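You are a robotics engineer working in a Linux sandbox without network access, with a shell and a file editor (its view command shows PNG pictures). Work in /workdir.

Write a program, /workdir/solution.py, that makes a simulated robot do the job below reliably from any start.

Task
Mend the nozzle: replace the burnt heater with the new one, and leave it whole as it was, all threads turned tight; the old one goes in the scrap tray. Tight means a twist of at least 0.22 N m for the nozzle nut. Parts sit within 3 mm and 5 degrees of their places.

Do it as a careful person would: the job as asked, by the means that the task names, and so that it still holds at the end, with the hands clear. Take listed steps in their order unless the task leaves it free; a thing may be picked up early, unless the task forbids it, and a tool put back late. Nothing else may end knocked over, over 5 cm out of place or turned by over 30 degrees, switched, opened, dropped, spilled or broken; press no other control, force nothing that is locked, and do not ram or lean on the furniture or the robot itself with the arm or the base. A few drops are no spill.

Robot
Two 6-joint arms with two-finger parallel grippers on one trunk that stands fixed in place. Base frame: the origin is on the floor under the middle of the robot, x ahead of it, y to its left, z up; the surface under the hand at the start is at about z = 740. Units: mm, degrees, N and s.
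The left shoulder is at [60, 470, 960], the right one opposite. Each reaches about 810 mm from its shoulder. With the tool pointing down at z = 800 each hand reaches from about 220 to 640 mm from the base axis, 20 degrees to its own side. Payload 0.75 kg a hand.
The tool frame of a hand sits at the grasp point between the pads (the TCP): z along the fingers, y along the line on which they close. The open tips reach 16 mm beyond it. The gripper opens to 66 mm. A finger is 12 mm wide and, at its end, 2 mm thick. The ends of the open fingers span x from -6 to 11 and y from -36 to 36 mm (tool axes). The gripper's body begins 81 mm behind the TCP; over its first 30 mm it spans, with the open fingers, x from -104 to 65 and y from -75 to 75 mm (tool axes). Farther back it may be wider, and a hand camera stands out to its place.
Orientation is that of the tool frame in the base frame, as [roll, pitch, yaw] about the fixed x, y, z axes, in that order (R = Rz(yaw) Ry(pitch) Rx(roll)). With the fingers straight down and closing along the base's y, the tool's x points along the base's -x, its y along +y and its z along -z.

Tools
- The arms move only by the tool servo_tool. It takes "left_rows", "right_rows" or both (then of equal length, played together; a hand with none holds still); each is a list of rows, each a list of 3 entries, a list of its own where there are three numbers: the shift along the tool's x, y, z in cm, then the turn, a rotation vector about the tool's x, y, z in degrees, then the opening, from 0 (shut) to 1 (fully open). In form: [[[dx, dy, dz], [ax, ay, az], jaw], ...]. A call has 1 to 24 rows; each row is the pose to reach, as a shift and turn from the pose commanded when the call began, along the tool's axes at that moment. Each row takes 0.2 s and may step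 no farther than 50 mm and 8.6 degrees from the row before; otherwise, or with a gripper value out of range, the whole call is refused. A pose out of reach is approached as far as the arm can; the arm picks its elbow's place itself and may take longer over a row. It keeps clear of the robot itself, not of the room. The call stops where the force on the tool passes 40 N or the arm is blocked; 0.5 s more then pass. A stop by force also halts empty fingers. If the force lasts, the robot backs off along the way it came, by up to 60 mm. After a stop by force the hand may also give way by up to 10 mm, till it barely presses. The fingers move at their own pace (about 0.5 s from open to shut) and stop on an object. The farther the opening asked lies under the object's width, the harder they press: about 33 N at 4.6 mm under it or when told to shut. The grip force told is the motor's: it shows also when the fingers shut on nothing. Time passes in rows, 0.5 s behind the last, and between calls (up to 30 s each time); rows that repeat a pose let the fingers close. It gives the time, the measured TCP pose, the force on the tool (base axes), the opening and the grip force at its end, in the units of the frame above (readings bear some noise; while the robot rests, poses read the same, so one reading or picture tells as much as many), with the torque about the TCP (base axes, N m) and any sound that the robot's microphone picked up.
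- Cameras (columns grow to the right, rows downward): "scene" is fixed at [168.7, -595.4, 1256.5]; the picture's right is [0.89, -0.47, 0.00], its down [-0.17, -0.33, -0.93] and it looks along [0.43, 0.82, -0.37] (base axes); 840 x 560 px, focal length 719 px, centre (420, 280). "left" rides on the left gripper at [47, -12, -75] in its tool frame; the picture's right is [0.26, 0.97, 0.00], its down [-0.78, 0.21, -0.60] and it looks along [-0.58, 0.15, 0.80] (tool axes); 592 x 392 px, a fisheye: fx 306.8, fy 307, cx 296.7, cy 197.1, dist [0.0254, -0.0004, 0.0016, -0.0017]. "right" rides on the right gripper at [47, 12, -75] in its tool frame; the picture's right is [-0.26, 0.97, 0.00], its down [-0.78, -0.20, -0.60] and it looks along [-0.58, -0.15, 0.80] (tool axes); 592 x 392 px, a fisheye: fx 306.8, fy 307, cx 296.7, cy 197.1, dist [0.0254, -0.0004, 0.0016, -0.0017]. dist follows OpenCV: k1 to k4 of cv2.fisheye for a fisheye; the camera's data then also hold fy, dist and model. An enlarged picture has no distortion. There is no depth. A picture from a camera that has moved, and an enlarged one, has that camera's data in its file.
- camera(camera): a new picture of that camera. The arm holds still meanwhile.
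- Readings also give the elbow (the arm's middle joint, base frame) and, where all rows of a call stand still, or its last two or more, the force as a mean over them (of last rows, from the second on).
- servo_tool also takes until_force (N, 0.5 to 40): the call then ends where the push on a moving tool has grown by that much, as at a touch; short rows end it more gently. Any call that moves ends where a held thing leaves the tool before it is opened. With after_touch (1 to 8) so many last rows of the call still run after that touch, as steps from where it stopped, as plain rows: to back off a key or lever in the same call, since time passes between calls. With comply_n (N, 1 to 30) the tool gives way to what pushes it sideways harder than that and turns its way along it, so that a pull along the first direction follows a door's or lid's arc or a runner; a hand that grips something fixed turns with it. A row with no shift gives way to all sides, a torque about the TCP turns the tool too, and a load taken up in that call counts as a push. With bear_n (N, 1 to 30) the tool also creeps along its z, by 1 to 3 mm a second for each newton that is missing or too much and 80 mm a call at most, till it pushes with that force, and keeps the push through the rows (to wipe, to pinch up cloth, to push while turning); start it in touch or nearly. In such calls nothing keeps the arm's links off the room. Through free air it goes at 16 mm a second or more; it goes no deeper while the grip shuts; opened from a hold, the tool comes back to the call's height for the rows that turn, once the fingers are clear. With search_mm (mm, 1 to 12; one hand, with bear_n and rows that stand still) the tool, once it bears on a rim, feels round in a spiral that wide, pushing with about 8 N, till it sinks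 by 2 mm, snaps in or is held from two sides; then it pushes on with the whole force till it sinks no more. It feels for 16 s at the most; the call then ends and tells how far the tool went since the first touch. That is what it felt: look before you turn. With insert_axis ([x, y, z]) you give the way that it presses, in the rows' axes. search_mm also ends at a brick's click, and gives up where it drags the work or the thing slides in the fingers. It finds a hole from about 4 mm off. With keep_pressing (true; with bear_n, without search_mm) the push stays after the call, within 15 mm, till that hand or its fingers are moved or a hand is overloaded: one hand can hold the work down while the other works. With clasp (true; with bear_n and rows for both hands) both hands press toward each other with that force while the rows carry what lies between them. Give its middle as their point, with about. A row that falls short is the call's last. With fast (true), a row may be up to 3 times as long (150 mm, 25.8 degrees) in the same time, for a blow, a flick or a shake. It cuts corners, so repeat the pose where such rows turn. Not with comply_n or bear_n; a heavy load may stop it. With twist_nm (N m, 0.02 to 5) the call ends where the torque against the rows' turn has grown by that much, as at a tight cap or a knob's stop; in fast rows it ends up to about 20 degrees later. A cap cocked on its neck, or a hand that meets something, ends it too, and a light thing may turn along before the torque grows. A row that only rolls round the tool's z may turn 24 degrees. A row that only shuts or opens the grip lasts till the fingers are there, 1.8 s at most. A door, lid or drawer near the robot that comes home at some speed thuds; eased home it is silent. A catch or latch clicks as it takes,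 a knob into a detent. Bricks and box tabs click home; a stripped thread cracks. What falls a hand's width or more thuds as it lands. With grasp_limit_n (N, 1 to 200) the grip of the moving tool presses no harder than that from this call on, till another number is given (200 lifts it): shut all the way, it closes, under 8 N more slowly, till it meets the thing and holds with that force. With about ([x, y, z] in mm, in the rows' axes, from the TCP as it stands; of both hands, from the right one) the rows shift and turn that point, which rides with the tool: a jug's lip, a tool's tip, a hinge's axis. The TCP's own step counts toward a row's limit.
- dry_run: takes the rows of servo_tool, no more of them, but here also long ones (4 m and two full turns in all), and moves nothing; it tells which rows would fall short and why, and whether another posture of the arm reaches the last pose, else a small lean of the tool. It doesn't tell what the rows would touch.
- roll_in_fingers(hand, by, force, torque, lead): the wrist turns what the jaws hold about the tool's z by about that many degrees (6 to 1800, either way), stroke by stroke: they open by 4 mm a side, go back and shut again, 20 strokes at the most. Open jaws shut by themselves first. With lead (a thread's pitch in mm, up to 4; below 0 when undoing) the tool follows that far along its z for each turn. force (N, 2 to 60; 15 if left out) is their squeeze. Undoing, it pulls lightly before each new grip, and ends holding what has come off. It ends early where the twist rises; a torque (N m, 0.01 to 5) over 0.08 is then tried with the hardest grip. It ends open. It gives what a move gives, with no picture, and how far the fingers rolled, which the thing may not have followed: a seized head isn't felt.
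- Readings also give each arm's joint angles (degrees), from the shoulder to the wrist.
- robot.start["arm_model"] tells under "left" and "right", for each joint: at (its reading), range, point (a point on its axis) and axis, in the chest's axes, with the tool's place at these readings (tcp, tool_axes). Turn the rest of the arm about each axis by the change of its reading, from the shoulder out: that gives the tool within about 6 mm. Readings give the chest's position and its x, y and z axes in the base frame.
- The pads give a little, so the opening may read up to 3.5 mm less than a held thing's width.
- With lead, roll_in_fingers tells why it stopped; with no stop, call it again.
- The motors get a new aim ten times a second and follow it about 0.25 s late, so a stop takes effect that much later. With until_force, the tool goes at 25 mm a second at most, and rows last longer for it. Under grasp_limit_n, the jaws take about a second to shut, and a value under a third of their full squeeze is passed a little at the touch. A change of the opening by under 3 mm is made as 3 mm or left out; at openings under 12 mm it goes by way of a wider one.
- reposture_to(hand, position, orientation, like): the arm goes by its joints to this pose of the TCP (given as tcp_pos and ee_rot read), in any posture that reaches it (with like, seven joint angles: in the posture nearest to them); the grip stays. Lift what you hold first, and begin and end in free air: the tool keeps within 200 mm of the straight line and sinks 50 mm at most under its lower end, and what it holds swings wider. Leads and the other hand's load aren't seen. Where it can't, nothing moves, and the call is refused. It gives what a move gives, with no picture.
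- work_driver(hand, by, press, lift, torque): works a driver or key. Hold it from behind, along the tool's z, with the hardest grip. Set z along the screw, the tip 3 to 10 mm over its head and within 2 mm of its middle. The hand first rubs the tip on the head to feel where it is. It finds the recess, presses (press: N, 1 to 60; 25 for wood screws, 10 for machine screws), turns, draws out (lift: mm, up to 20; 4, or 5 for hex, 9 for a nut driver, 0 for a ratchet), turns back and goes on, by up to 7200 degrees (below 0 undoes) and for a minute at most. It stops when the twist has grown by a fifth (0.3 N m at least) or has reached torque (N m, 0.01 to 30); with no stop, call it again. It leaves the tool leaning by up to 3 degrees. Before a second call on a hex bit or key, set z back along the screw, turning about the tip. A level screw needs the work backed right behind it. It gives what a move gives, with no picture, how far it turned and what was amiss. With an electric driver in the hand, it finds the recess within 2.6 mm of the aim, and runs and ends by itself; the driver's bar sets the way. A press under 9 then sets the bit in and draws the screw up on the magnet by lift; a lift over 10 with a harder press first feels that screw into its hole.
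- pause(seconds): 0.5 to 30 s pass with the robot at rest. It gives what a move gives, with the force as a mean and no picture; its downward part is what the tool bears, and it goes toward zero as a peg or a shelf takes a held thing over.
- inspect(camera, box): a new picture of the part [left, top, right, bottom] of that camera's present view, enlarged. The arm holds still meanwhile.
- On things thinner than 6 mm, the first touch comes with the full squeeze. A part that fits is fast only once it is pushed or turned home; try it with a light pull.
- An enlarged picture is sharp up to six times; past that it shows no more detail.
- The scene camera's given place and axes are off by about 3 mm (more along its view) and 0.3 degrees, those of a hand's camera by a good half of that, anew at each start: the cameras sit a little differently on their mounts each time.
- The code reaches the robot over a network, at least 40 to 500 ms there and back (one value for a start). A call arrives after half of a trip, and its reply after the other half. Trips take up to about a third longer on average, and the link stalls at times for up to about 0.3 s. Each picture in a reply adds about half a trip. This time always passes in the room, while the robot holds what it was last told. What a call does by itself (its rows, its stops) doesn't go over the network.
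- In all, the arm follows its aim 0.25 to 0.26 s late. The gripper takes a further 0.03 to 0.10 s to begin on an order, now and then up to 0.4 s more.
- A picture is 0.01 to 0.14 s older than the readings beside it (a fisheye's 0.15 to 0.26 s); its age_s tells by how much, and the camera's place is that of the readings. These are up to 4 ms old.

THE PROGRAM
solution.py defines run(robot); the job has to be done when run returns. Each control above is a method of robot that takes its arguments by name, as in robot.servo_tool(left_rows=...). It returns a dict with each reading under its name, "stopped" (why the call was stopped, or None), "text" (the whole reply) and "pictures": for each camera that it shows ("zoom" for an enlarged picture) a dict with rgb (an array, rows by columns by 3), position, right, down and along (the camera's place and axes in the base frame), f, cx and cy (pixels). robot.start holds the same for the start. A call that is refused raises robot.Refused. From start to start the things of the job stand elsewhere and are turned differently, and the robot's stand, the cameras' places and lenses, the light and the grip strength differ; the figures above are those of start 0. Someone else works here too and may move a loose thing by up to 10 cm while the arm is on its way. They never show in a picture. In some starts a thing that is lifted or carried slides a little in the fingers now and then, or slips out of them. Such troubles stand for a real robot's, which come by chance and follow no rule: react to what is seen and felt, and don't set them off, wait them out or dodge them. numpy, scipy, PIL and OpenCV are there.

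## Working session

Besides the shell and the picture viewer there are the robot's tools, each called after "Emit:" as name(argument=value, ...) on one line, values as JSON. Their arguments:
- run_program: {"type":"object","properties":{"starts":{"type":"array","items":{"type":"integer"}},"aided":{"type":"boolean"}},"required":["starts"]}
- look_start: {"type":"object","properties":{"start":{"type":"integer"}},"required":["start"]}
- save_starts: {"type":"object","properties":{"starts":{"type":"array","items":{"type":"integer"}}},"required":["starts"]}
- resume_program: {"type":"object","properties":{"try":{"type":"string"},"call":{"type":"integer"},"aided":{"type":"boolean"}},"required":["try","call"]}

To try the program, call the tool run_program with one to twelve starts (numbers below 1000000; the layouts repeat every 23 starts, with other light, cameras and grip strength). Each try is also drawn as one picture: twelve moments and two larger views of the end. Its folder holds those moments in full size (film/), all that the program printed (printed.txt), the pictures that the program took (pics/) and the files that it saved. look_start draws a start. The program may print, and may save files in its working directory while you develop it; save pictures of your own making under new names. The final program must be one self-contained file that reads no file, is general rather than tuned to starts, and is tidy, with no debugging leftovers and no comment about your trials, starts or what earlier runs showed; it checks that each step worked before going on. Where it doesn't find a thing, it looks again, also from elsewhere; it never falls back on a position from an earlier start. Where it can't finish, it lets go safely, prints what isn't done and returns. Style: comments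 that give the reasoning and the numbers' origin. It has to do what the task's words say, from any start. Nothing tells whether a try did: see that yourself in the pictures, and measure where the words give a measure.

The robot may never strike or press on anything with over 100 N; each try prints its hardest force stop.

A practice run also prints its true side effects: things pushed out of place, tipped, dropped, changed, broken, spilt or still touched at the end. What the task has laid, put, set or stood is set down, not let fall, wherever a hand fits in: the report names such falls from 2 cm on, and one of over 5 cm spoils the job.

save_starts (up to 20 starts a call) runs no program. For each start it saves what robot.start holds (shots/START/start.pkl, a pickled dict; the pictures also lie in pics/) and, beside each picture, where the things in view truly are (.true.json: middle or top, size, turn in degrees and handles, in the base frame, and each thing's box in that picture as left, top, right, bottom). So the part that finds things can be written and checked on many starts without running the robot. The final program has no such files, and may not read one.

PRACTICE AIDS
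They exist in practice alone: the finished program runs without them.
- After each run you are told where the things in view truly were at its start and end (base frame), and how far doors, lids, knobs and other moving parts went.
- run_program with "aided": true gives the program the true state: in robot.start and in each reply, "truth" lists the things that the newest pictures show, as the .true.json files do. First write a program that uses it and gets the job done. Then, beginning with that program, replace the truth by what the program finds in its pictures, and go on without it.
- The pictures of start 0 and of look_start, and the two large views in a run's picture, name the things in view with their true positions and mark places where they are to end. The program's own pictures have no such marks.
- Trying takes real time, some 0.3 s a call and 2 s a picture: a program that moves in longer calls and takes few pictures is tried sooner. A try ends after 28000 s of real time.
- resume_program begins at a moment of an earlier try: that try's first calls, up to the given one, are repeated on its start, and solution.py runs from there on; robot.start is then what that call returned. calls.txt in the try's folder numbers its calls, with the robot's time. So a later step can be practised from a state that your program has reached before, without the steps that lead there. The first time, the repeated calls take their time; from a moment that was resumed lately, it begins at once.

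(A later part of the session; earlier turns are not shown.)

View /tmp/m.png

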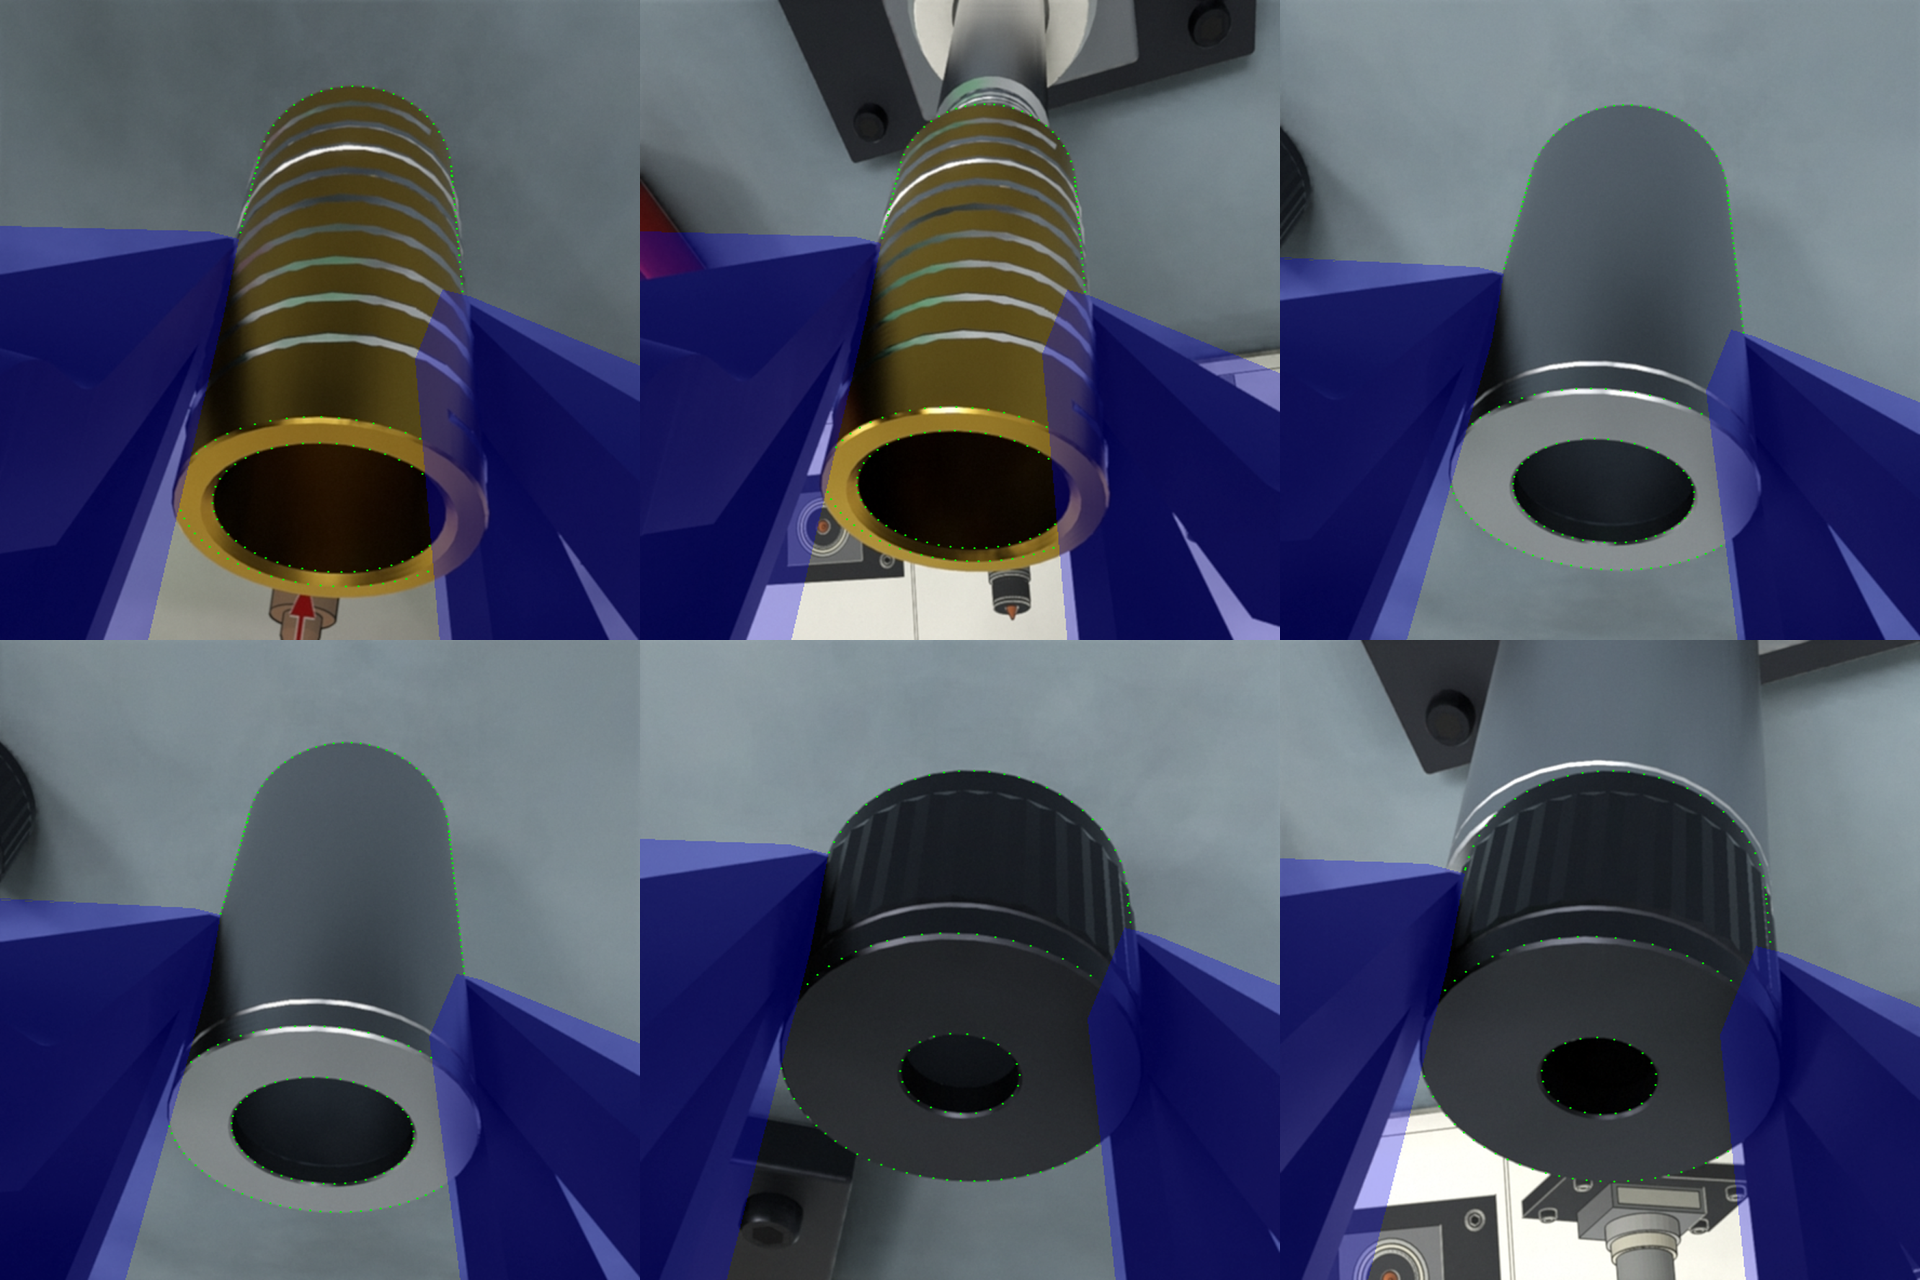

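```bash
cd /workdir && ls . src dev runs && cat src/a_geometry.py src/b_vision.py
```

```text
.:
__pycache__
dev
pics
runs
shots
solution.py
src
start0

dev:
build.sh
dbg.py
e1.py
e2.py
e3.py
e4.py
e5.py
e6.py
hooks.py
kin.py
lib0.py
lib1.py
mont.py
vis0.py

runs:
002_start0
003_start0
004_start0
005_start0
006_start0
007_start0
007_start5
007_start7
008_start0
009_start0

src:
a_geometry.py
b_vision.py
c_arm.py
d_job.py
e_steps.py
"""Replace the burnt heater of the hot-runner nozzle.

The nozzle is a stack on a bolted post: ring, heater, cover tube, copper tip, nut.
The tip's collar (17 mm) is slimmer than the thread (20 mm) that heater and cover must
pass anyway, so the tip stays in its seat.  The order is: nut off, cover off, old heater
to the tray, new heater on, cover on, nut on and tight.

The arms are soft and read some millimetres and degrees wrong, while the fits leave about
1 mm.  So every part is measured by fitting its known outline to a picture, the bolted
base serves as the yardstick for the arm, and the joints' friction is offset in each move.

Units: mm, N, N m; angles in degrees unless a name says otherwise.
"""
import copy

import cv2
import numpy as np
from scipy.spatial.transform import Rotation

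TABLE = 740.0  # height of the work top, from the robot's description
X, Y, Z = np.eye(3)


class Trouble(Exception):
    """A step did not work; the text says what was seen or felt."""


# ---------------------------------------------------------------- poses

def turn(axis, degrees):
    """Rotation matrix about a unit axis."""
    return Rotation.from_rotvec(np.radians(degrees) * np.asarray(axis, float)).as_matrix()


def rotvec(matrix):
    """Rotation vector of a matrix, in degrees."""
    return Rotation.from_matrix(matrix).as_rotvec(degrees=True)


def swing(a, b):
    """The smallest rotation that takes unit vector a to unit vector b."""
    normal = np.cross(a, b)
    size = np.linalg.norm(normal)
    if size < 1e-9:
        return np.eye(3) if a @ b > 0 else turn(X, 180)
    return turn(normal / size, np.degrees(np.arctan2(size, a @ b)))


def bearing(vector):
    """Direction of a vector seen from above."""
    return np.degrees(np.arctan2(vector[1], vector[0]))


def angle_between(a, b):
    return np.degrees(np.arccos(np.clip(a @ b, -1, 1)))


class Pose:
    """A rigid frame: origin p, axes in the columns of R."""

    def __init__(self, p, R=None):
        self.p = np.array(p, float)
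        self.R = np.eye(3) if R is None else np.array(R, float)

    def __matmul__(self, other):
        return Pose(self(other.p), self.R @ other.R)

    def __call__(self, points):
        return np.asarray(points, float) @ self.R.T + self.p

    def inverse(self):
        return Pose(-self.R.T @ self.p, self.R.T)

    def shifted(self, step):
        return Pose(self.p + step, self.R)

    def turned(self, rotation, about):
        return Pose(about + rotation @ (self.p - about), rotation @ self.R)

    def towards(self, other, share):
        step = Rotation.from_rotvec(share * rotvec(other.R @ self.R.T), degrees=True)
        return Pose(self.p + share * (other.p - self.p), step.as_matrix() @ self.R)

    @property
    def axis(self):
        return self.R[:, 2]


# ---------------------------------------------------------------- shapes

class Solid:
    """An upright cylinder (half = radius) or box (half = two half widths) on a shape's axis.

    trust weighs its edges in a fit; colour names the test that its surface should pass.
    """

    def __init__(self, half, low, high, trust=1.0, colour=None):
        self.round = np.isscalar(half)
        self.half = np.array([half, half] if self.round else half, float)
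        self.low, self.high, self.trust, self.colour = low, high, trust, colour

    def hides(self, points, eye):
        """Which of the points have this solid between themselves and the eye."""
        skin = 0.15  # points on the solid's own surface must stay visible
        way = eye - points
        way = np.where(np.abs(way) < 1e-9, 1e-9, way)
        first = (np.r_[-self.half, self.low] + skin - points) / way
        last = (np.r_[self.half, self.high] - skin - points) / way
        enter = np.maximum(np.minimum(first, last).max(1), 0)
        leave = np.minimum(np.maximum(first, last).min(1), 1)
        if self.round:
            a = (way[:, :2] ** 2).sum(1)
            b = (points[:, :2] * way[:, :2]).sum(1)
            c = (points[:, :2] ** 2).sum(1) - (self.half[0] - skin) ** 2
            root = np.sqrt(np.maximum(b * b - a * c, 0))
            enter, leave = np.maximum(enter, (-b - root) / a), np.minimum(leave, (root - b) / a)
        return enter < leave

    def distance(self, points):
        """Distance of points from the solid, negative inside."""
        if self.round:
            sides = [np.hypot(points[:, 0], points[:, 1]) - self.half[0]]
        else:
            sides = list((np.abs(points[:, :2]) - self.half).T)
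        gaps = np.array(sides + [np.maximum(self.low - points[:, 2], points[:, 2] - self.high)])
        return np.linalg.norm(np.maximum(gaps, 0), axis=0) + np.minimum(gaps.max(0), 0)

    def hull(self, margin=0.0):
        """Points round the lower rim, then round the upper one, that span the solid."""
        rim = circle_points(1, 0, 0.4)[0][:, :2] if self.round else [(1, 1), (-1, 1), (-1, -1), (1, -1)]
        return np.array([[*(self.half + margin) * xy, z]
                         for z in (self.low - margin, self.high + margin) for xy in rim])

    def edges(self, eye, step):
        """Rims and side outlines as seen from the eye: a list of (points, tangents)."""
        if not self.round:
            c = self.hull()
            return [line_points(c[k + i], c[k + (i + 1) % 4], step) for k in (0, 4) for i in range(4)]
        radius, away = self.half[0], np.hypot(eye[0], eye[1])
        found = [circle_points(radius, z, step) for z in (self.low, self.high)]
        if away > 1.02 * radius:
            for side in (1, -1):
                foot = radius * turn(Z, bearing(eye) + side * np.degrees(np.arccos(radius / away))) @ X
                found.append(line_points(foot + self.low * Z, foot + self.high * Z, step))
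        return found

    def surface(self, eye):
        """Some points on the faces that are turned to the eye."""
        if self.round:
            return np.array([self.half[0] * turn(Z, bearing(eye) + a) @ X + z * Z for a in (-45, 0, 45)
                             for z in np.linspace(self.low, self.high, 6)[1:-1]])
        return np.array([[i * self.half[0], j * self.half[1], self.high]
                         for i in (-0.8, 0, 0.8) for j in (-0.8, -0.4, 0, 0.4, 0.8)])


def line_points(a, b, step):
    length = np.linalg.norm(b - a)
    count = max(1, int(length / step))
    return a + np.outer((np.arange(count) + 0.5) / count, b - a), np.tile((b - a) / length, (count, 1))


def circle_points(radius, z, step):
    a = np.linspace(0, 2 * np.pi, max(12, int(2 * np.pi * radius / step)), endpoint=False)
    return (np.c_[radius * np.cos(a), radius * np.sin(a), np.full(len(a), z)],
            np.c_[-np.sin(a), np.cos(a), np.zeros(len(a))])


class Shape:
    """Solids on one axis, origin at the foot; holes are (radius, z) rims in the end faces."""

    def __init__(self, name, solids, holes=()):
        self.name, self.solids, self.holes = name, solids, holes
        self.radius = max(s.half.max() for s in solids)
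        self.height = max(s.high for s in solids)
        self.round = all(s.round for s in solids)

    def hides(self, points, eye):
        return np.any([s.hides(points, eye) for s in self.solids], axis=0)

    def outline(self, eye, step):
        """Visible edge points with their tangents and weights; all in the shape's frame."""
        pieces = [(p, t, s.trust) for s in self.solids for p, t in s.edges(eye, step)]
        pieces += [(*circle_points(radius, z, step), 0.5) for radius, z in self.holes]
        points = np.concatenate([p for p, _, _ in pieces])
        tangents = np.concatenate([t for _, t, _ in pieces])
        weights = np.concatenate([np.full(len(p), w) for p, _, w in pieces])
        seen = ~self.hides(points, eye)
        return points[seen], tangents[seen], weights[seen]

    def swatches(self, eye):
        """(colour, visible surface points) for each solid with a telling colour."""
        patches = [(s.colour, s.surface(eye)) for s in self.solids if s.colour]
        return [(colour, points[~self.hides(points, eye)]) for colour, points in patches]


# Sizes were measured in enlarged pictures.  Loose parts have up to 1 mm of play on the post
# and the block's edges are rounded, so their edges count for less in a fit of the base.
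NEW_HEATER = Shape("new heater", [Solid(15.1, 0, 62, colour="brass")], [(12, 0), (12, 62)])
OLD_HEATER = Shape("burnt heater", [Solid(15.1, 0, 62, colour="dark")])
COVER = Shape("cover tube", [Solid(19, 0, 67, colour="steel")], [(16, 0), (11.3, 67)])
NUT = Shape("nozzle nut", [Solid(17, 0, 25, colour="dark")], [(10.2, 0), (6, 25)])
TRAY = Shape("scrap tray", [Solid((60, 80), 0, 35, colour="red")])

# Heights on the nozzle, above the table.
RING_TOP, POST_TOP, THREAD_TOP, COLLAR_TOP, TIP_TOP = 52.0, 117.0, 131.5, 140.5, 155.0
NUT_SEAT = RING_TOP + COVER.height
PITCH, THREAD_TURNS = 1.5, 4.0
NUT_FREE = NUT_SEAT + PITCH * THREAD_TURNS
BASE = [Solid((45, 70), 0, 12, colour="dark"), Solid((30, 35), 12, 30, 0.2), Solid(25, 30, 42, 0.3),
        Solid(22, 42, RING_TOP, 0.2), Solid(11, RING_TOP, POST_TOP - 1.5),
        Solid(9.8, POST_TOP - 1.5, THREAD_TOP, 0.5), Solid(8.5, THREAD_TOP, COLLAR_TOP),
        Solid(5, COLLAR_TOP, 144, 0.2), Solid(2.5, 144, TIP_TOP - 2, 0.0)]


def nozzle_shape(stack):
    """The nozzle with the given parts on it; stack maps each part to the height of its foot."""
    parts = [Solid(s.radius, z, z + s.height, 1.0 if s is NUT else 0.2, s.solids[0].colour)
             for s, z in stack.items()]
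    return Shape("nozzle", BASE + parts)


class Body:
    """A shape at a pose in the room."""

    def __init__(self, shape, pose):
        self.shape, self.pose = shape, pose

    @property
    def middle(self):
        return self.pose(Z * self.shape.height / 2)

    def shifted(self, step):
        return Body(self.shape, self.pose.shifted(step))

    def turned(self, rotation):
        return Body(self.shape, self.pose.turned(rotation, self.middle))

    def distance(self, points):
        local = self.pose.inverse()(points)
        return np.min([s.distance(local) for s in self.shape.solids], axis=0)

    def hulls(self, margin=0.0):
        return [self.pose(s.hull(margin)) for s in self.shape.solids]

    def points(self):
        return np.concatenate(self.hulls())



# ---------------------------------------------------------------- pictures

class Camera:
    """Place and lens of the camera that took a picture."""

    def __init__(self, picture):
        u, _, vt = np.linalg.svd(np.array([picture[k] for k in ("right", "down", "along")], float).T)
        self.pose = Pose(picture["position"], u @ vt)
        self.size = np.array(np.shape(picture["rgb"])[1::-1])
        self.focal = np.array([picture["f"], picture.get("fy", picture["f"])], float)
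        self.centre = np.array([picture["cx"], picture["cy"]], float) - 0.5
        self.fisheye = picture.get("dist") if picture.get("model") == "fisheye" else None

    def moved(self, motion):
        other = copy.copy(self)
        other.pose = motion @ self.pose
        return other

    def project(self, points):
        local = (np.asarray(points, float) - self.pose.p) @ self.pose.R
        flat, depth = local[..., :2], local[..., 2:]
        if self.fisheye is None:
            return self.centre + self.focal * flat / np.maximum(depth, 1.0)
        off = np.maximum(np.linalg.norm(flat, axis=-1, keepdims=True), 1e-9)
        theta = np.minimum(np.arctan2(off, depth), 1.5)
        bent = theta * (1 + sum(k * theta ** (2 * i + 2) for i, k in enumerate(self.fisheye)))
        return self.centre + self.focal * flat * bent / off

    def directions(self, points, tangents):
        """Unit vectors in the picture along edges that run through these points."""
        along = self.project(points + 0.1 * tangents) - self.project(points)
        return along / (np.linalg.norm(along, axis=-1, keepdims=True) + 1e-12)

    def scale(self, point):
        """Pixels for one millimetre at this point."""
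        return self.focal[0] / np.linalg.norm(point - self.pose.p)

    def box(self, points, margin):
        """The part of the frame that holds these points and `margin` mm around them."""
        pixels, margin = self.project(points), margin * self.scale(points.mean(0))
        low = np.clip(pixels.min(0) - margin, 0, self.size - 40)
        high = np.clip(pixels.max(0) + margin, low + 40, self.size)
        return [int(v) for v in (*low, *high)]


class View(Camera):
    """A picture with its camera."""

    def __init__(self, picture):
        super().__init__(picture)
        self.rgb = np.ascontiguousarray(np.asarray(picture["rgb"])[..., :3])
        # Logarithms make an edge equally strong in bright and dim light.
        self.log = cv2.GaussianBlur(np.log(self.rgb.astype(np.float32) + 20), (0, 0), 0.8)
        self.blind = np.zeros(self.rgb.shape[:2], np.uint8)
        self.cache = {}

    def masked(self, hulls):
        """The same view, blind wherever one of these convex clouds of points stands."""
        other = copy.copy(self)
        other.blind = self.blind.copy()
        for points in hulls:
            points = points[(points - self.pose.p) @ self.pose.axis > 5]
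            if len(points) > 2:
                pixels = np.clip(self.project(points), -20000, 20000).astype(np.int32)
                cv2.fillConvexPoly(other.blind, cv2.convexHull(pixels), 1)
        return other

    def pick(self, image, pixels, shrink=1):
        """Values of an image at pixels; the image may be smaller than the picture."""
        at = ((pixels + 0.5) / shrink).astype(int)
        return image[np.clip(at[..., 1], 0, image.shape[0] - 1), np.clip(at[..., 0], 0, image.shape[1] - 1)]

    def shows(self, pixels):
        return ((pixels > 2) & (pixels < self.size - 3)).all(-1) & (self.pick(self.blind, pixels) == 0)

    def edge_maps(self, shrink):
        """Edge strength (0 to 1) for eight edge directions, in a shrunk copy of the picture."""
        if shrink not in self.cache:
            small = cv2.resize(self.log, None, fx=1 / shrink, fy=1 / shrink, interpolation=cv2.INTER_AREA)
            gx, gy = cv2.Sobel(small, cv2.CV_32F, 1, 0) / 8, cv2.Sobel(small, cv2.CV_32F, 0, 1) / 8
            maps = []
            for a in np.arange(8) * np.pi / 8:
                across = np.linalg.norm(gy * np.cos(a) - gx * np.sin(a), axis=2)
                along = np.linalg.norm(gx * np.cos(a) + gy * np.sin(a), axis=2)
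                edge = np.maximum(across - along - 0.005, 0)
                maps.append(cv2.GaussianBlur(edge / (edge + 0.04), (0, 0), 0.6))
            self.cache[shrink] = np.array(maps)
        return self.cache[shrink]

    def table_colour(self):
        """The grey-blue in which this picture shows the work top in front of the robot."""
        pixels = self.project(np.array([450, 0, TABLE]) + grid(200, 3, X, 2 * Y))
        colours = self.pick(self.rgb, pixels[self.shows(pixels)]).astype(float)
        colours = colours[(colours.min(1) > 55) & (colours[:, 0] < 1.05 * colours[:, 2])]
        return np.median(colours, axis=0) if len(colours) > 50 else np.array([115, 127, 135])

    def colour_map(self, colour):
        """Where the picture has the named colour.  Dividing by the table's colour takes out light and cast."""
        if colour not in self.cache:
            smooth = cv2.GaussianBlur(self.rgb.astype(np.float32), (0, 0), 1.0)
            r, g, b = ((smooth + 4) / (self.table_colour() + 4)).transpose(2, 0, 1)
            light = (r + g + b) / 3
            tests = {"red": (r > 2.6 * g) & (r > 2.6 * b),
                     "brass": (r > 1.35 * b) & (g > 1.15 * b) & (g > 0.6 * r) & (b < 1.1),
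                     "dark": (light < 0.6) & (r < 2.6 * g),
                     "steel": (light > 0.3) & (r < 1.4 * b),
                     "table": (light > 0.55) & (light < 1.35) & (r < 1.2 * b) & (r > 0.8 * b)}
            self.cache[colour] = tests[colour].astype(np.float32)
        return self.cache[colour]

    def is_bare(self, spot, radius):
        """Whether a disc of the table is in view, of the table's colour and free of edges."""
        offsets = grid(radius, 3)
        pixels = self.project(spot + offsets[np.linalg.norm(offsets, axis=1) < radius])
        edges = self.pick(self.edge_maps(2).max(0), pixels, 2)
        return self.shows(pixels).all() and self.pick(self.colour_map("table"), pixels).all() and edges.max() < 0.35

    def profiles(self, pixels, along, reach):
        """Edge strength on a line across each outline point, from -reach to reach pixels."""
        across = np.c_[along[:, 1], -along[:, 0]]
        grid = (pixels[:, None, None] + np.arange(-reach - 1, reach + 2)[:, None, None] * across[:, None, None]
                + np.array([-2, 0, 2])[:, None] * along[:, None, None])
        flat = grid.reshape(len(pixels), -1, 2).astype(np.float32)
        values = cv2.remap(self.log, flat[..., 0], flat[..., 1], cv2.INTER_LINEAR,
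                           borderMode=cv2.BORDER_REPLICATE).reshape(grid.shape[:3] + (3,)).mean(2)
        return np.linalg.norm(values[:, 2:] - values[:, :-2], axis=2) / 2, across


def rate_colour(view, body, offsets):
    """For each offset of a body, how far its surface has the right colours (1: fully)."""
    rating = np.ones(len(offsets))
    for colour, patch in body.shape.swatches(body.pose.inverse()(view.pose.p)):
        pixels = view.project(body.pose(patch) + offsets[:, None])
        seen = view.shows(pixels)
        hits = (view.pick(view.colour_map(colour), pixels) * seen).sum(1)
        # Glare and shade spoil some points, so six in ten earn full marks.
        rating *= 0.25 + 0.75 * np.minimum((hits + 0.5) / (0.6 * seen.sum(1) + 0.6), 1)
    return rating


def rate_edges(view, body, offsets, spacing):
    """For each offset of a body, how far edges lie within about `spacing` mm of its outline."""
    points, tangents, weights = body.shape.outline(body.pose.inverse()(view.pose.p), max(2.5, body.shape.radius / 12))
    points, weights = body.pose(points), np.sqrt(weights)
    along = view.directions(points, tangents @ body.pose.R.T)
    direction = np.round(np.arctan2(along[:, 1], along[:, 0]) / np.pi * 8).astype(int) % 8
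    shrink = int(np.clip(round(0.55 * spacing * view.scale(body.middle)), 1, 12))
    pixels = view.project(points + offsets[:, None])
    seen, strength = view.shows(pixels) * weights, np.zeros(pixels.shape[:2])
    for k, edges in enumerate(view.edge_maps(shrink)):
        strength[:, direction == k] = view.pick(edges, pixels[:, direction == k], shrink)
    # A body of which less than half shows can't earn full marks.
    return (strength * seen).sum(1) / np.maximum(seen.sum(1), 0.5 * weights.sum())


def grid(reach, spacing, first=X, second=Y):
    """Offsets on a square grid in the plane of two directions."""
    steps = spacing * np.arange(-np.ceil(reach / spacing), np.ceil(reach / spacing) + 1)
    return (steps[:, None, None] * first + steps[:, None] * second).reshape(-1, 3)


def shortlist(view, bodies, offsets, spacing, keep):
    """Try each body at all offsets; the best placings of the best few."""
    found = []
    for body in bodies:
        colour = rate_colour(view, body, offsets)
        likely = colour >= min(0.6, colour.max())
        if colour.max() > 0.3:
            rating = colour[likely] * rate_edges(view, body, offsets[likely], spacing)
            found.append((rating.max(), body.shifted(offsets[likely][rating.argmax()])))
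    return [body for _, body in sorted(found, key=lambda pair: -pair[0])[:keep]]


def sweep(view, bodies, reach, spacing, keep=4):
    """Slide bodies up to `reach` mm over the table; the best placings.

    The area is cut into tiles so small that one outline serves for a whole tile.
    """
    middle = bodies[0].middle
    tile = min(max(0.12 * np.linalg.norm(middle - view.pose.p), 8 * spacing), 2 * reach)
    tiles = [step for step in grid(reach - tile / 2, tile)
             if view.shows(view.project(middle + step + grid(tile / 2, tile / 4))).any()]
    return shortlist(view, [body.shifted(step) for step in tiles for body in bodies],
                     grid(tile / 2, spacing), spacing, keep)


def refine(view, body, slack, leeway=(20.0, 12.0)):
    """Fit a body that is within `slack` mm of its place to the picture's edges.

    leeway (mm, degrees) holds the pose where the edges don't settle it; each may have three
    entries, for the room's axes.  Returns the fitted body and its support from 0 to 1.
    """
    shape, pose, pivot = body.shape, body.pose, Z * body.shape.height / 2
    scale = view.scale(body.middle)
    stiffness = 1 / np.r_[np.broadcast_to(leeway[0], 3), np.radians(np.broadcast_to(leeway[1], 3))] ** 2
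    for blur in np.geomspace(max(slack * scale, 2.0), max(0.22 * scale, 1.0), 5):
        points, tangents, weights = shape.outline(pose.inverse()(view.pose.p), max(0.8, 3 / scale))
        seen = view.shows(view.project(pose(points)))
        share = weights[seen].sum() / weights.sum()
        if (weights[seen] > 0).sum() < 15:
            return body, 0.0
        points, tangents, weights = points[seen], tangents[seen], weights[seen]
        pixels, reach = view.project(pose(points)), int(3 * blur) + 2
        profile, across = view.profiles(pixels, view.directions(pose(points), tangents @ pose.R.T), reach)
        a, b, c = profile[:, :-2], profile[:, 1:-1], profile[:, 2:]
        peak = (b > a) & (b >= c) & (b > 0.012)
        where = np.arange(1 - reach, reach) + np.where(peak, (a - c) / np.minimum(a - 2 * b + c, -1e-9) / 2, 0)
        strength = np.where(peak, b / (b + 0.04), 0)
        for _ in range(6):
            world = pose(points)
            now = view.project(world)
            gaps = where - ((now - pixels) * across).sum(1)[:, None]
            pull = strength * np.exp(-0.5 * (gaps / blur) ** 2)
            gap, match = gaps[np.arange(len(gaps)), pull.argmax(1)], pull.max(1)
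            slope = np.stack([((view.project(world + 0.01 * e) - now) * across).sum(1) / 0.01 for e in (X, Y, Z)], 1)
            slope = np.c_[slope, np.cross(world - pose(pivot), slope)]
            weight = match * weights / blur ** 2
            drift = np.r_[pose(pivot) - body.middle, np.radians(rotvec(pose.R @ body.pose.R.T))]
            step = np.linalg.solve(slope.T @ (slope * weight[:, None]) + np.diag(stiffness),
                                   slope.T @ (weight * gap) - stiffness * drift)
            pose = pose.turned(Rotation.from_rotvec(step[3:]).as_matrix(), pose(pivot)).shifted(step[:3])
    fitted = Body(shape, pose)
    support = (match * weights).sum() / weights.sum() * min(1.0, share / 0.3)
    return fitted, support * rate_colour(view, fitted, np.zeros((1, 3)))[0]


def best_fit(view, guesses, slack, leeway=(20.0, 12.0)):
    """Refine several guesses; the winner and its support."""
    return max((refine(view, body, slack, leeway) for body in guesses), key=lambda fit: fit[1], default=(None, 0.0))
```

```bash
cd /workdir && cat src/c_arm.py src/d_job.py
```

```text
# ---------------------------------------------------------------- arm

UPPER, FORE, HAND = 305.8, 300.0, 200.0  # link lengths from the arm model; HAND is wrist to TCP
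REACH = 588.0  # shoulder to wrist; the robot stops following a little beyond this
# Joint ranges (waist, shoulder, elbow, forearm roll, wrist pitch, wrist roll) with some margin;
# the wrist pitch also keeps clear of the stretched wrist and of the hand meeting the forearm.
RANGE = np.array([[-120, -45, 20, -100, 15, -165], [120, 79, 150, 100, 106, 165]])
# Command minus reading for a joint that is falling (first row) or rising: friction and weight.
# The shoulder's 2.2 degrees are 20 mm at the hand.  Measured, and kept up to date in each move.
LAG = np.array([[-0.13, -1.75, -0.35, -0.14, -0.3, -0.1], [0.15, 0.45, 0.5, 0.14, 0.0, 0.25]])
LAG_DRIFT = np.array([0.15, 0.8, 0.45, 0.2, 0.3, 0.3])  # more than this is a touch, not friction
STILL = np.array([0.02, 0.07, 0.04, 0.05, 0.05, 0.2])  # joint steps too small to be worth making
DOWN = np.diag([-1.0, 1.0, -1.0])  # fingers down, camera on the -x side
FULL_OPENING = 66.0


def hand_turn(heading, tilt):
    """Fingers down, then leaning by `tilt` toward the compass heading; the camera is behind them."""
    return turn(Z, heading) @ DOWN @ turn(Y, -tilt)


def finger_hulls(opening):
    """Both fingers in the tool frame, as wedges traced from the hand camera's pictures."""
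    sections = ((17, -3, 9, 4), (-45, -12, 28, 26), (-62, -14, 34, 32))  # z, x from, x to, thickness
    return [np.array([(x, side * (opening / 2 + y), z) for z, low, high, thick in sections
                      for x in (low, high) for y in (0, thick)], float) for side in (1, -1)]


# The gripper's body as the description gives it, the camera, and the way up to the wrist.
HAND_HULL = np.array([(x, y, z) for x in np.linspace(-104, 65, 8) for y in np.linspace(-75, 75, 7) for z in (-81, -111)]
                     + [(47 + x, y, -60) for x in (-20, 20) for y in (-32, 0, 32)]
                     + [(x, y, z) for x in (-55, 0, 55) for y in (-45, 0, 45) for z in (-140, -170, -200, -230)], float)


def eased(count):
    """Shares of a way for `count` rows, starting and ending gently."""
    return (1 - np.cos(np.pi * np.arange(1, count + 1) / count)) / 2


def row_count(a, b, pace):
    """Rows for an eased move whose fastest row goes `pace` mm or a sixth as many degrees."""
    return max(1, int(np.ceil(1.57 * max(np.linalg.norm(b.p - a.p), 6 * np.linalg.norm(rotvec(b.R @ a.R.T))) / pace)))


class Arm:
    """One arm with its gripper and camera.

    reading is the pose that the motors report, pose the true one as last calibrated, and
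    command the pose last asked for, from which the robot counts the rows of a call.
    """

    def __init__(self, robot, side):
        self.robot, self.side = robot, side
        self.shoulder = np.add(robot.start["chest position"], robot.start["arm_model"][side]["point"][1])
        self.error = Pose(np.zeros(3))  # true against read pose, in axes that turn with the waist
        self.calibrated = False
        self.lag, self.rising = LAG.copy(), np.zeros(6, int)
        self.jaw, self.held = 1.0, None
        self.note(robot.start)
        self.command = self.reading
        self.lens = Camera(robot.start["pictures"][side]).moved(self.reading.inverse())

    def note(self, reply):
        rotation = Rotation.from_euler("xyz", reply[self.side + "_ee_rot"], degrees=True)
        self.reading = Pose(reply[self.side + "_tcp_pos"], rotation.as_matrix())
        self.opening = reply[self.side + "_opening"]
        self.twist = self.reading.axis @ reply[self.side + "_torque"]

    # Geometry

    def joints(self, pose):
        wrist = pose.p - HAND * pose.axis - self.shoulder
        bend = np.arccos(np.clip((wrist @ wrist - UPPER ** 2 - FORE ** 2) / (2 * UPPER * FORE), -1, 1))
        lean = (np.arctan2(np.hypot(wrist[0], wrist[1]), wrist[2])
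                - np.arctan2(FORE * np.sin(bend), UPPER + FORE * np.cos(bend)))
        m = (turn(Z, bearing(wrist)) @ turn(Y, np.degrees(lean + bend))).T @ pose.R
        return np.r_[bearing(wrist), np.degrees([lean, bend, np.arctan2(m[1, 2], m[0, 2]), np.arccos(m[2, 2]),
                                                 np.arctan2(m[2, 1], -m[2, 0])])]

    def pose_at(self, joints):
        pose = Pose(self.shoulder)
        for angle, axis, length in zip(joints, (Z, Y, Y, Z, Y, Z), (0, UPPER, FORE, 0, HAND, 0)):
            pose = pose @ Pose(np.zeros(3), turn(axis, angle)) @ Pose(length * Z)
        return pose

    def heading(self, point):
        return bearing(point - self.shoulder)

    def as_true(self, pose):
        waist = turn(Z, self.heading(pose.p))
        return Pose(pose.p + waist @ self.error.p, waist @ self.error.R @ waist.T @ pose.R)

    def as_read(self, pose):
        waist = turn(Z, self.heading(pose.p - turn(Z, self.heading(pose.p)) @ self.error.p))
        return Pose(pose.p - waist @ self.error.p, waist @ self.error.R.T @ waist.T @ pose.R)

    @property
    def pose(self):
        return self.as_true(self.reading)

    def correct(self, motion):
        """Take it that the hand truly is where this motion brings its supposed pose."""
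        true, waist = motion @ self.pose, turn(Z, self.heading(self.reading.p))
        self.error = Pose(waist.T @ (true.p - self.reading.p), waist.T @ true.R @ self.reading.R.T @ waist)
        self.calibrated = True

    def stretch(self, pose):
        return np.linalg.norm(pose.p - HAND * pose.axis - self.shoulder)

    def reaches(self, pose):
        read = self.as_read(pose)
        joints = self.joints(read)
        return self.stretch(read) < REACH and (RANGE[0] < joints).all() and (joints < RANGE[1]).all()

    def aim(self, pose):
        """Joint angles for a true pose; beyond its reach the hand leans outward as far as it must."""
        read = self.as_read(pose)
        across = turn(Z, self.heading(read.p)) @ -Y
        for _ in range(200):
            if self.stretch(read) < REACH:
                return self.joints(read)
            read = read.turned(turn(across, 0.2), read.p)
        raise Trouble("a pose is out of reach")

    def fingers(self):
        return [self.pose(hull) for hull in finger_hulls(self.opening)]

    def load(self):
        """The held part where it is in the room."""
        return Body(self.held.shape, self.pose @ self.held.pose)

    # Motion

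    def call(self, rows, end, **options):
        """Play rows that end at the command `end`; returns why they were stopped, if they were."""
        reply = self.robot.servo_tool(**{self.side + "_rows": rows}, **options)
        self.note(reply)
        self.command = end
        if reply["stopped"]:  # the robot has put its command back to about where the hand got
            self.command = self.reading
        return reply["stopped"]

    def send(self, commands):
        steps = [self.command]
        for pose in commands:  # no row may go over 50 mm or 8.6 degrees
            last, count = steps[-1], row_count(steps[-1], pose, 75)
            steps += [last.towards(pose, (k + 1) / count) for k in range(count)]
        for first in range(1, len(steps), 24):
            part = steps[first:first + 24]
            shifts = [self.command.inverse() @ pose for pose in part]
            stopped = self.call([[(s.p / 10).tolist(), rotvec(s.R).tolist(), self.jaw] for s in shifts], part[-1])
            if stopped:
                raise Trouble(f"the {self.side} arm was stopped: {stopped}")

    def follow(self, aims, touching=False):
        """Run through joint angles, each joint led by the lag that belongs to its direction."""
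        at = self.joints(self.reading)
        lag, driven, commands = self.joints(self.command) - at, np.zeros(6, bool), []
        for aim in aims:
            moving = np.abs(aim - at) > STILL
            self.rising = np.where(moving, aim > at, self.rising)
            lag = np.where(moving, self.lag[self.rising, range(6)], lag)
            if not commands:  # take up the friction first, so that all joints start together
                commands.append(at + lag)
            at, driven = np.where(moving, aim, at), driven | moving
            commands.append(at + lag)
        self.send([self.pose_at(joints) for joints in commands + commands[-1:]])
        if not touching:  # half of a miss is put down to weight, which counts for both directions
            miss = (at - self.joints(self.reading)) * driven
            self.lag = np.clip(self.lag + miss * (0.5 + 0.5 * (self.rising == [[0], [1]])),
                               LAG - LAG_DRIFT, LAG + LAG_DRIFT)

    def move(self, goal, pace=25.0, within=None, touching=False):
        """Go straight to a true pose; with `within`, go again till the hand is that near sideways."""
        for _ in range(1 if within is None else 4):
            start = self.pose
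            self.follow([self.aim(start.towards(goal, share)) for share in eased(row_count(start, goal, pace))], touching)
            miss = goal.p - self.pose.p
            if within and np.hypot(miss[0], miss[1]) < within and abs(miss[2]) < 1 + within:
                break

    def press(self, goal, depth, pace=8.0):
        """Lower the hand to `depth` mm under a pose; how far above that pose it was held up.

        The soft arm gives about 0.8 N for each millimetre that it falls short.
        """
        self.move(goal.shifted(-depth * Z), pace, touching=True)
        return self.pose.p[2] - goal.p[2]

    def relax(self):
        """Put the command in the middle of the friction, where the hand pushes on nothing."""
        self.send([self.pose_at(self.joints(self.reading) + self.lag.mean(0))])

    def set_jaw(self, opening, **options):
        self.jaw = min(1.0, opening / FULL_OPENING)
        self.call([[[0, 0, 0], [0, 0, 0], self.jaw]] * 2, self.command, **options)

    def roll(self, degrees, advance=0.0, pace=23.5, **options):
        """Turn the wrist alone, clockwise as seen from behind, and advance along the fingers."""
        count = int(np.ceil(abs(degrees) / pace))
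        rows = [[[0, 0, advance / 10 * k / count], [0, 0, degrees * k / count], self.jaw] for k in range(1, count + 1)]
        before, was = self.command, self.joints(self.reading)[5]
        stopped = self.call(rows, before @ Pose(advance * Z, turn(Z, degrees)), **options)
        if stopped:
            self.command = before @ Pose(np.zeros(3), turn(Z, self.joints(self.reading)[5] - was))
        return stopped

    # Pictures

    def view(self, points=None, margin=0.0):
        """A picture by the hand's camera, enlarged to these points if any, with the fingers masked."""
        if points is None:
            picture = self.robot.camera(camera=self.side)["pictures"][self.side]
        else:
            box = self.lens.moved(self.pose).box(points, margin)
            picture = self.robot.inspect(camera=self.side, box=box)["pictures"]["zoom"]
        view = View(picture)
        self.reading = view.pose @ self.lens.pose.inverse()  # the joints may have crept since the last reply
        return view.moved(self.pose @ self.reading.inverse()).masked(self.fingers())


# ---------------------------------------------------------------- the bench

FOUND = 0.33  # support from which a fit counts; right fits get 0.45 to 0.85
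UPRIGHT = ((20, 20, 0.3), (0.05, 0.05, 10))  # leeway of a thing that stands on the table
GRIP_HEIGHT = {NUT: 21.0, COVER: 52.0, NEW_HEATER: 47.0, OLD_HEATER: 47.0}  # the tips reach 17 mm lower
SEAT = {OLD_HEATER: RING_TOP, NEW_HEATER: RING_TOP, COVER: RING_TOP, NUT: NUT_FREE}
APPROACH = 75.0  # from this far back along the fingers the camera sees all of a part
OVER_TIP = TIP_TOP + 14
CLEARANCE = 10.0


def standing(shape, point):
    return Body(shape, Pose([point[0], point[1], TABLE]))


def backed(tool, distance=APPROACH):
    return tool.shifted(-distance * tool.axis)


class Bench:
    """What is known of the things on the table, and the ways to look at them and move among them."""

    def __init__(self, robot):
        self.robot = robot
        self.arms = [Arm(robot, "left"), Arm(robot, "right")]
        self.base = None  # pose of the nozzle's plate
        self.stack = {COVER: RING_TOP, OLD_HEATER: RING_TOP, NUT: NUT_SEAT}
        self.loose = {}

    @property
    def nozzle(self):
        hidden = (OLD_HEATER, NEW_HEATER) if COVER in self.stack else ()
        return Body(nozzle_shape({s: z for s, z in self.stack.items() if s not in hidden}), self.base)

    def on_post(self, shape, height):
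        return Body(shape, Pose(self.base(height * Z)))

    def bodies(self, but=()):
        return ([self.nozzle] if self.base else []) + [b for s, b in self.loose.items() if s not in but]

    # Looking

    def scene(self):
        return View(self.robot.camera(camera="scene")["pictures"]["scene"])

    def find_nozzle(self, view):
        """The round stem is found first, whatever the plate's turn; then the plate."""
        whole = nozzle_shape({COVER: RING_TOP, NUT: NUT_SEAT})
        stems = sweep(view, [standing(Shape("stem", whole.solids[2:]), (500, 0))], 450, 5)
        guesses = [best for stem in stems for best in shortlist(
            view, [Body(whole, stem.pose).turned(turn(Z, a)) for a in range(-90, 90, 10)], grid(8, 4), 4, 1)]
        return best_fit(view, guesses, 3, UPRIGHT)

    def find_standing(self, view, shape, around, reach):
        view = view.masked([hull for body in self.bodies([shape, TRAY]) for hull in body.hulls()])
        turns, spacing = ([0], 5) if shape.round else (range(-90, 90, 15), 12)
        guesses = sweep(view, [standing(shape, around).turned(turn(Z, a)) for a in turns], reach, spacing)
        return best_fit(view, guesses, 0.6 * spacing, UPRIGHT)

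    def sight(self, arm, body, slack, leeway=(20.0, 12.0), variants=()):
        """Fit a body that is within `slack` mm of its supposed place, in an enlarged picture by the hand."""
        view = arm.view(body.points(), slack + 6)
        away = np.linalg.norm(body.middle - view.pose.p)
        nearer = [b for b in self.loose.values()
                  if b.shape not in (body.shape, TRAY) and np.linalg.norm(b.middle - view.pose.p) < away]
        if arm.held:
            nearer.append(arm.load())
        view = view.masked([hull for b in nearer for hull in b.hulls(1.5)])
        spacing = np.clip(slack / 6, 1.5, 4)
        return best_fit(view, sweep(view, [body, *variants], slack, spacing, 2), spacing, leeway)

    def calibrate(self, arm, close=False):
        """Look at the nozzle and put any difference down to the arm's readings.

        close: the hand has moved little since the last look, so only its position is corrected.
        """
        nozzle = self.nozzle
        tries = [(5, (3.0, 0.05))] if close else [(16, (20.0, 2.0))] if arm.calibrated else []
        for slack, leeway in tries + [(55, (20.0, 8.0))]:
            variants = [nozzle.shifted(z * Z).turned(turn(Z, a)) for z in (-14, 0, 14) for a in (-4, 0, 4) if slack > 20]
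            seen, support = self.sight(arm, nozzle, slack, leeway, variants)
            if support > FOUND and slack > 20:  # a first rough fit is followed by a sharper picture
                arm.correct(nozzle.pose @ seen.pose.inverse())
                seen, support = self.sight(arm, nozzle, 6)
            if support > FOUND:
                arm.correct(nozzle.pose @ seen.pose.inverse())
                return
        raise Trouble("the hand's camera does not show the nozzle as it should be")

    def measure_load(self, arm):
        """See how the part sits in the fingers: it may have slid along the pads or swung between them."""
        self.check_grip(arm)
        load, tool = arm.load(), arm.pose
        view = arm.view(load.points(), 10)
        swung = [Body(load.shape, load.pose.turned(turn(tool.R @ Y, a), tool.p)) for a in range(-12, 13, 4)]
        guesses = [load] + shortlist(view, swung, grid(12, 1.5, tool.R @ X, tool.axis), 1.5, 2)
        seen, support = best_fit(view, guesses, 1.5, (5.0, 5.0))
        if support < FOUND:
            raise Trouble(f"the {load.shape.name} does not show in the fingers as it should")
        arm.held = Body(load.shape, arm.pose.inverse() @ seen.pose)

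    def check_grip(self, arm):
        """The pads give, so the opening reads about 1 mm under the part's width."""
        if abs(arm.opening - (2 * arm.held.shape.radius - 1)) > 3:
            raise Trouble(f"the fingers are {arm.opening:.0f} mm apart and don't hold the {arm.held.shape.name}")

    def spots(self, arm, shape):
        """Bare places on the table between the nozzle and an arm, nearest first."""
        heading = arm.heading(self.base.p)
        middle = self.base.p + turn(Z, heading) @ [-150, 0, 0]
        self.travel(arm, Pose(middle + turn(Z, heading) @ [-60, 0, 300], hand_turn(heading, -10)))
        view = arm.view()
        places = middle + grid(180, 20)
        room = np.min([body.distance(places + 5 * Z) for body in self.bodies([shape])], axis=0)
        places = sorted(places[room > 70], key=lambda p: np.linalg.norm(p - middle))
        return [p for p in places if view.is_bare(p, 42)]

    # Moving

    def clearance(self, arm, tool, held=None, but=()):
        """How near the hand at this pose, with its load, comes to the table and the known things."""
        points = [tool(HAND_HULL)] + [tool(hull) for hull in finger_hulls(FULL_OPENING)]
        if held:
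            points.append(tool(held.points()))
        points = np.concatenate(points)
        return min([points[:, 2].min() - TABLE] + [body.distance(points).min() for body in self.bodies(but)])

    def travel(self, arm, goal, within=None):
        """Go up, across by the joints and down, as high as the things on the way ask for."""
        start = arm.pose
        if row_count(start, goal, 30) > 3:
            room = min(25, self.clearance(arm, start, arm.held) - 3, self.clearance(arm, goal, arm.held) - 3)
            floor = min(max(start.p[2], goal.p[2]), TABLE + 250)
            for height in floor + np.arange(0, 260, 30):
                up, over = (p.shifted(max(0, height - p.p[2]) * Z) for p in (start, goal))
                first, last = arm.aim(up), arm.aim(over)
                count = max(row_count(up, over, 30), int(np.abs(last - first).max() / 4))
                aims = [first + share * (last - first) for share in eased(count)]
                if all(self.clearance(arm, arm.as_true(arm.pose_at(q)), arm.held) > room for q in aims):
                    break
            else:
                raise Trouble("there is no free way for the hand")
            legs = [[arm.aim(a.towards(b, share)) for share in eased(row_count(a, b, 30))] if b.p[2] != a.p[2] else []
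                    for a, b in ((start, up), (over, goal))]
            arm.follow(legs[0] + aims + legs[1])
            if within is None:
                return
        arm.move(goal, within=within)

    def rest(self, arm):
        """Draw the hand back and up, clear of the work and of the other arm."""
        heading = -40 * np.sign(arm.shoulder[1])
        self.travel(arm, Pose(arm.shoulder + turn(Z, heading) @ [300, 0, 90], hand_turn(heading, 0)))
```

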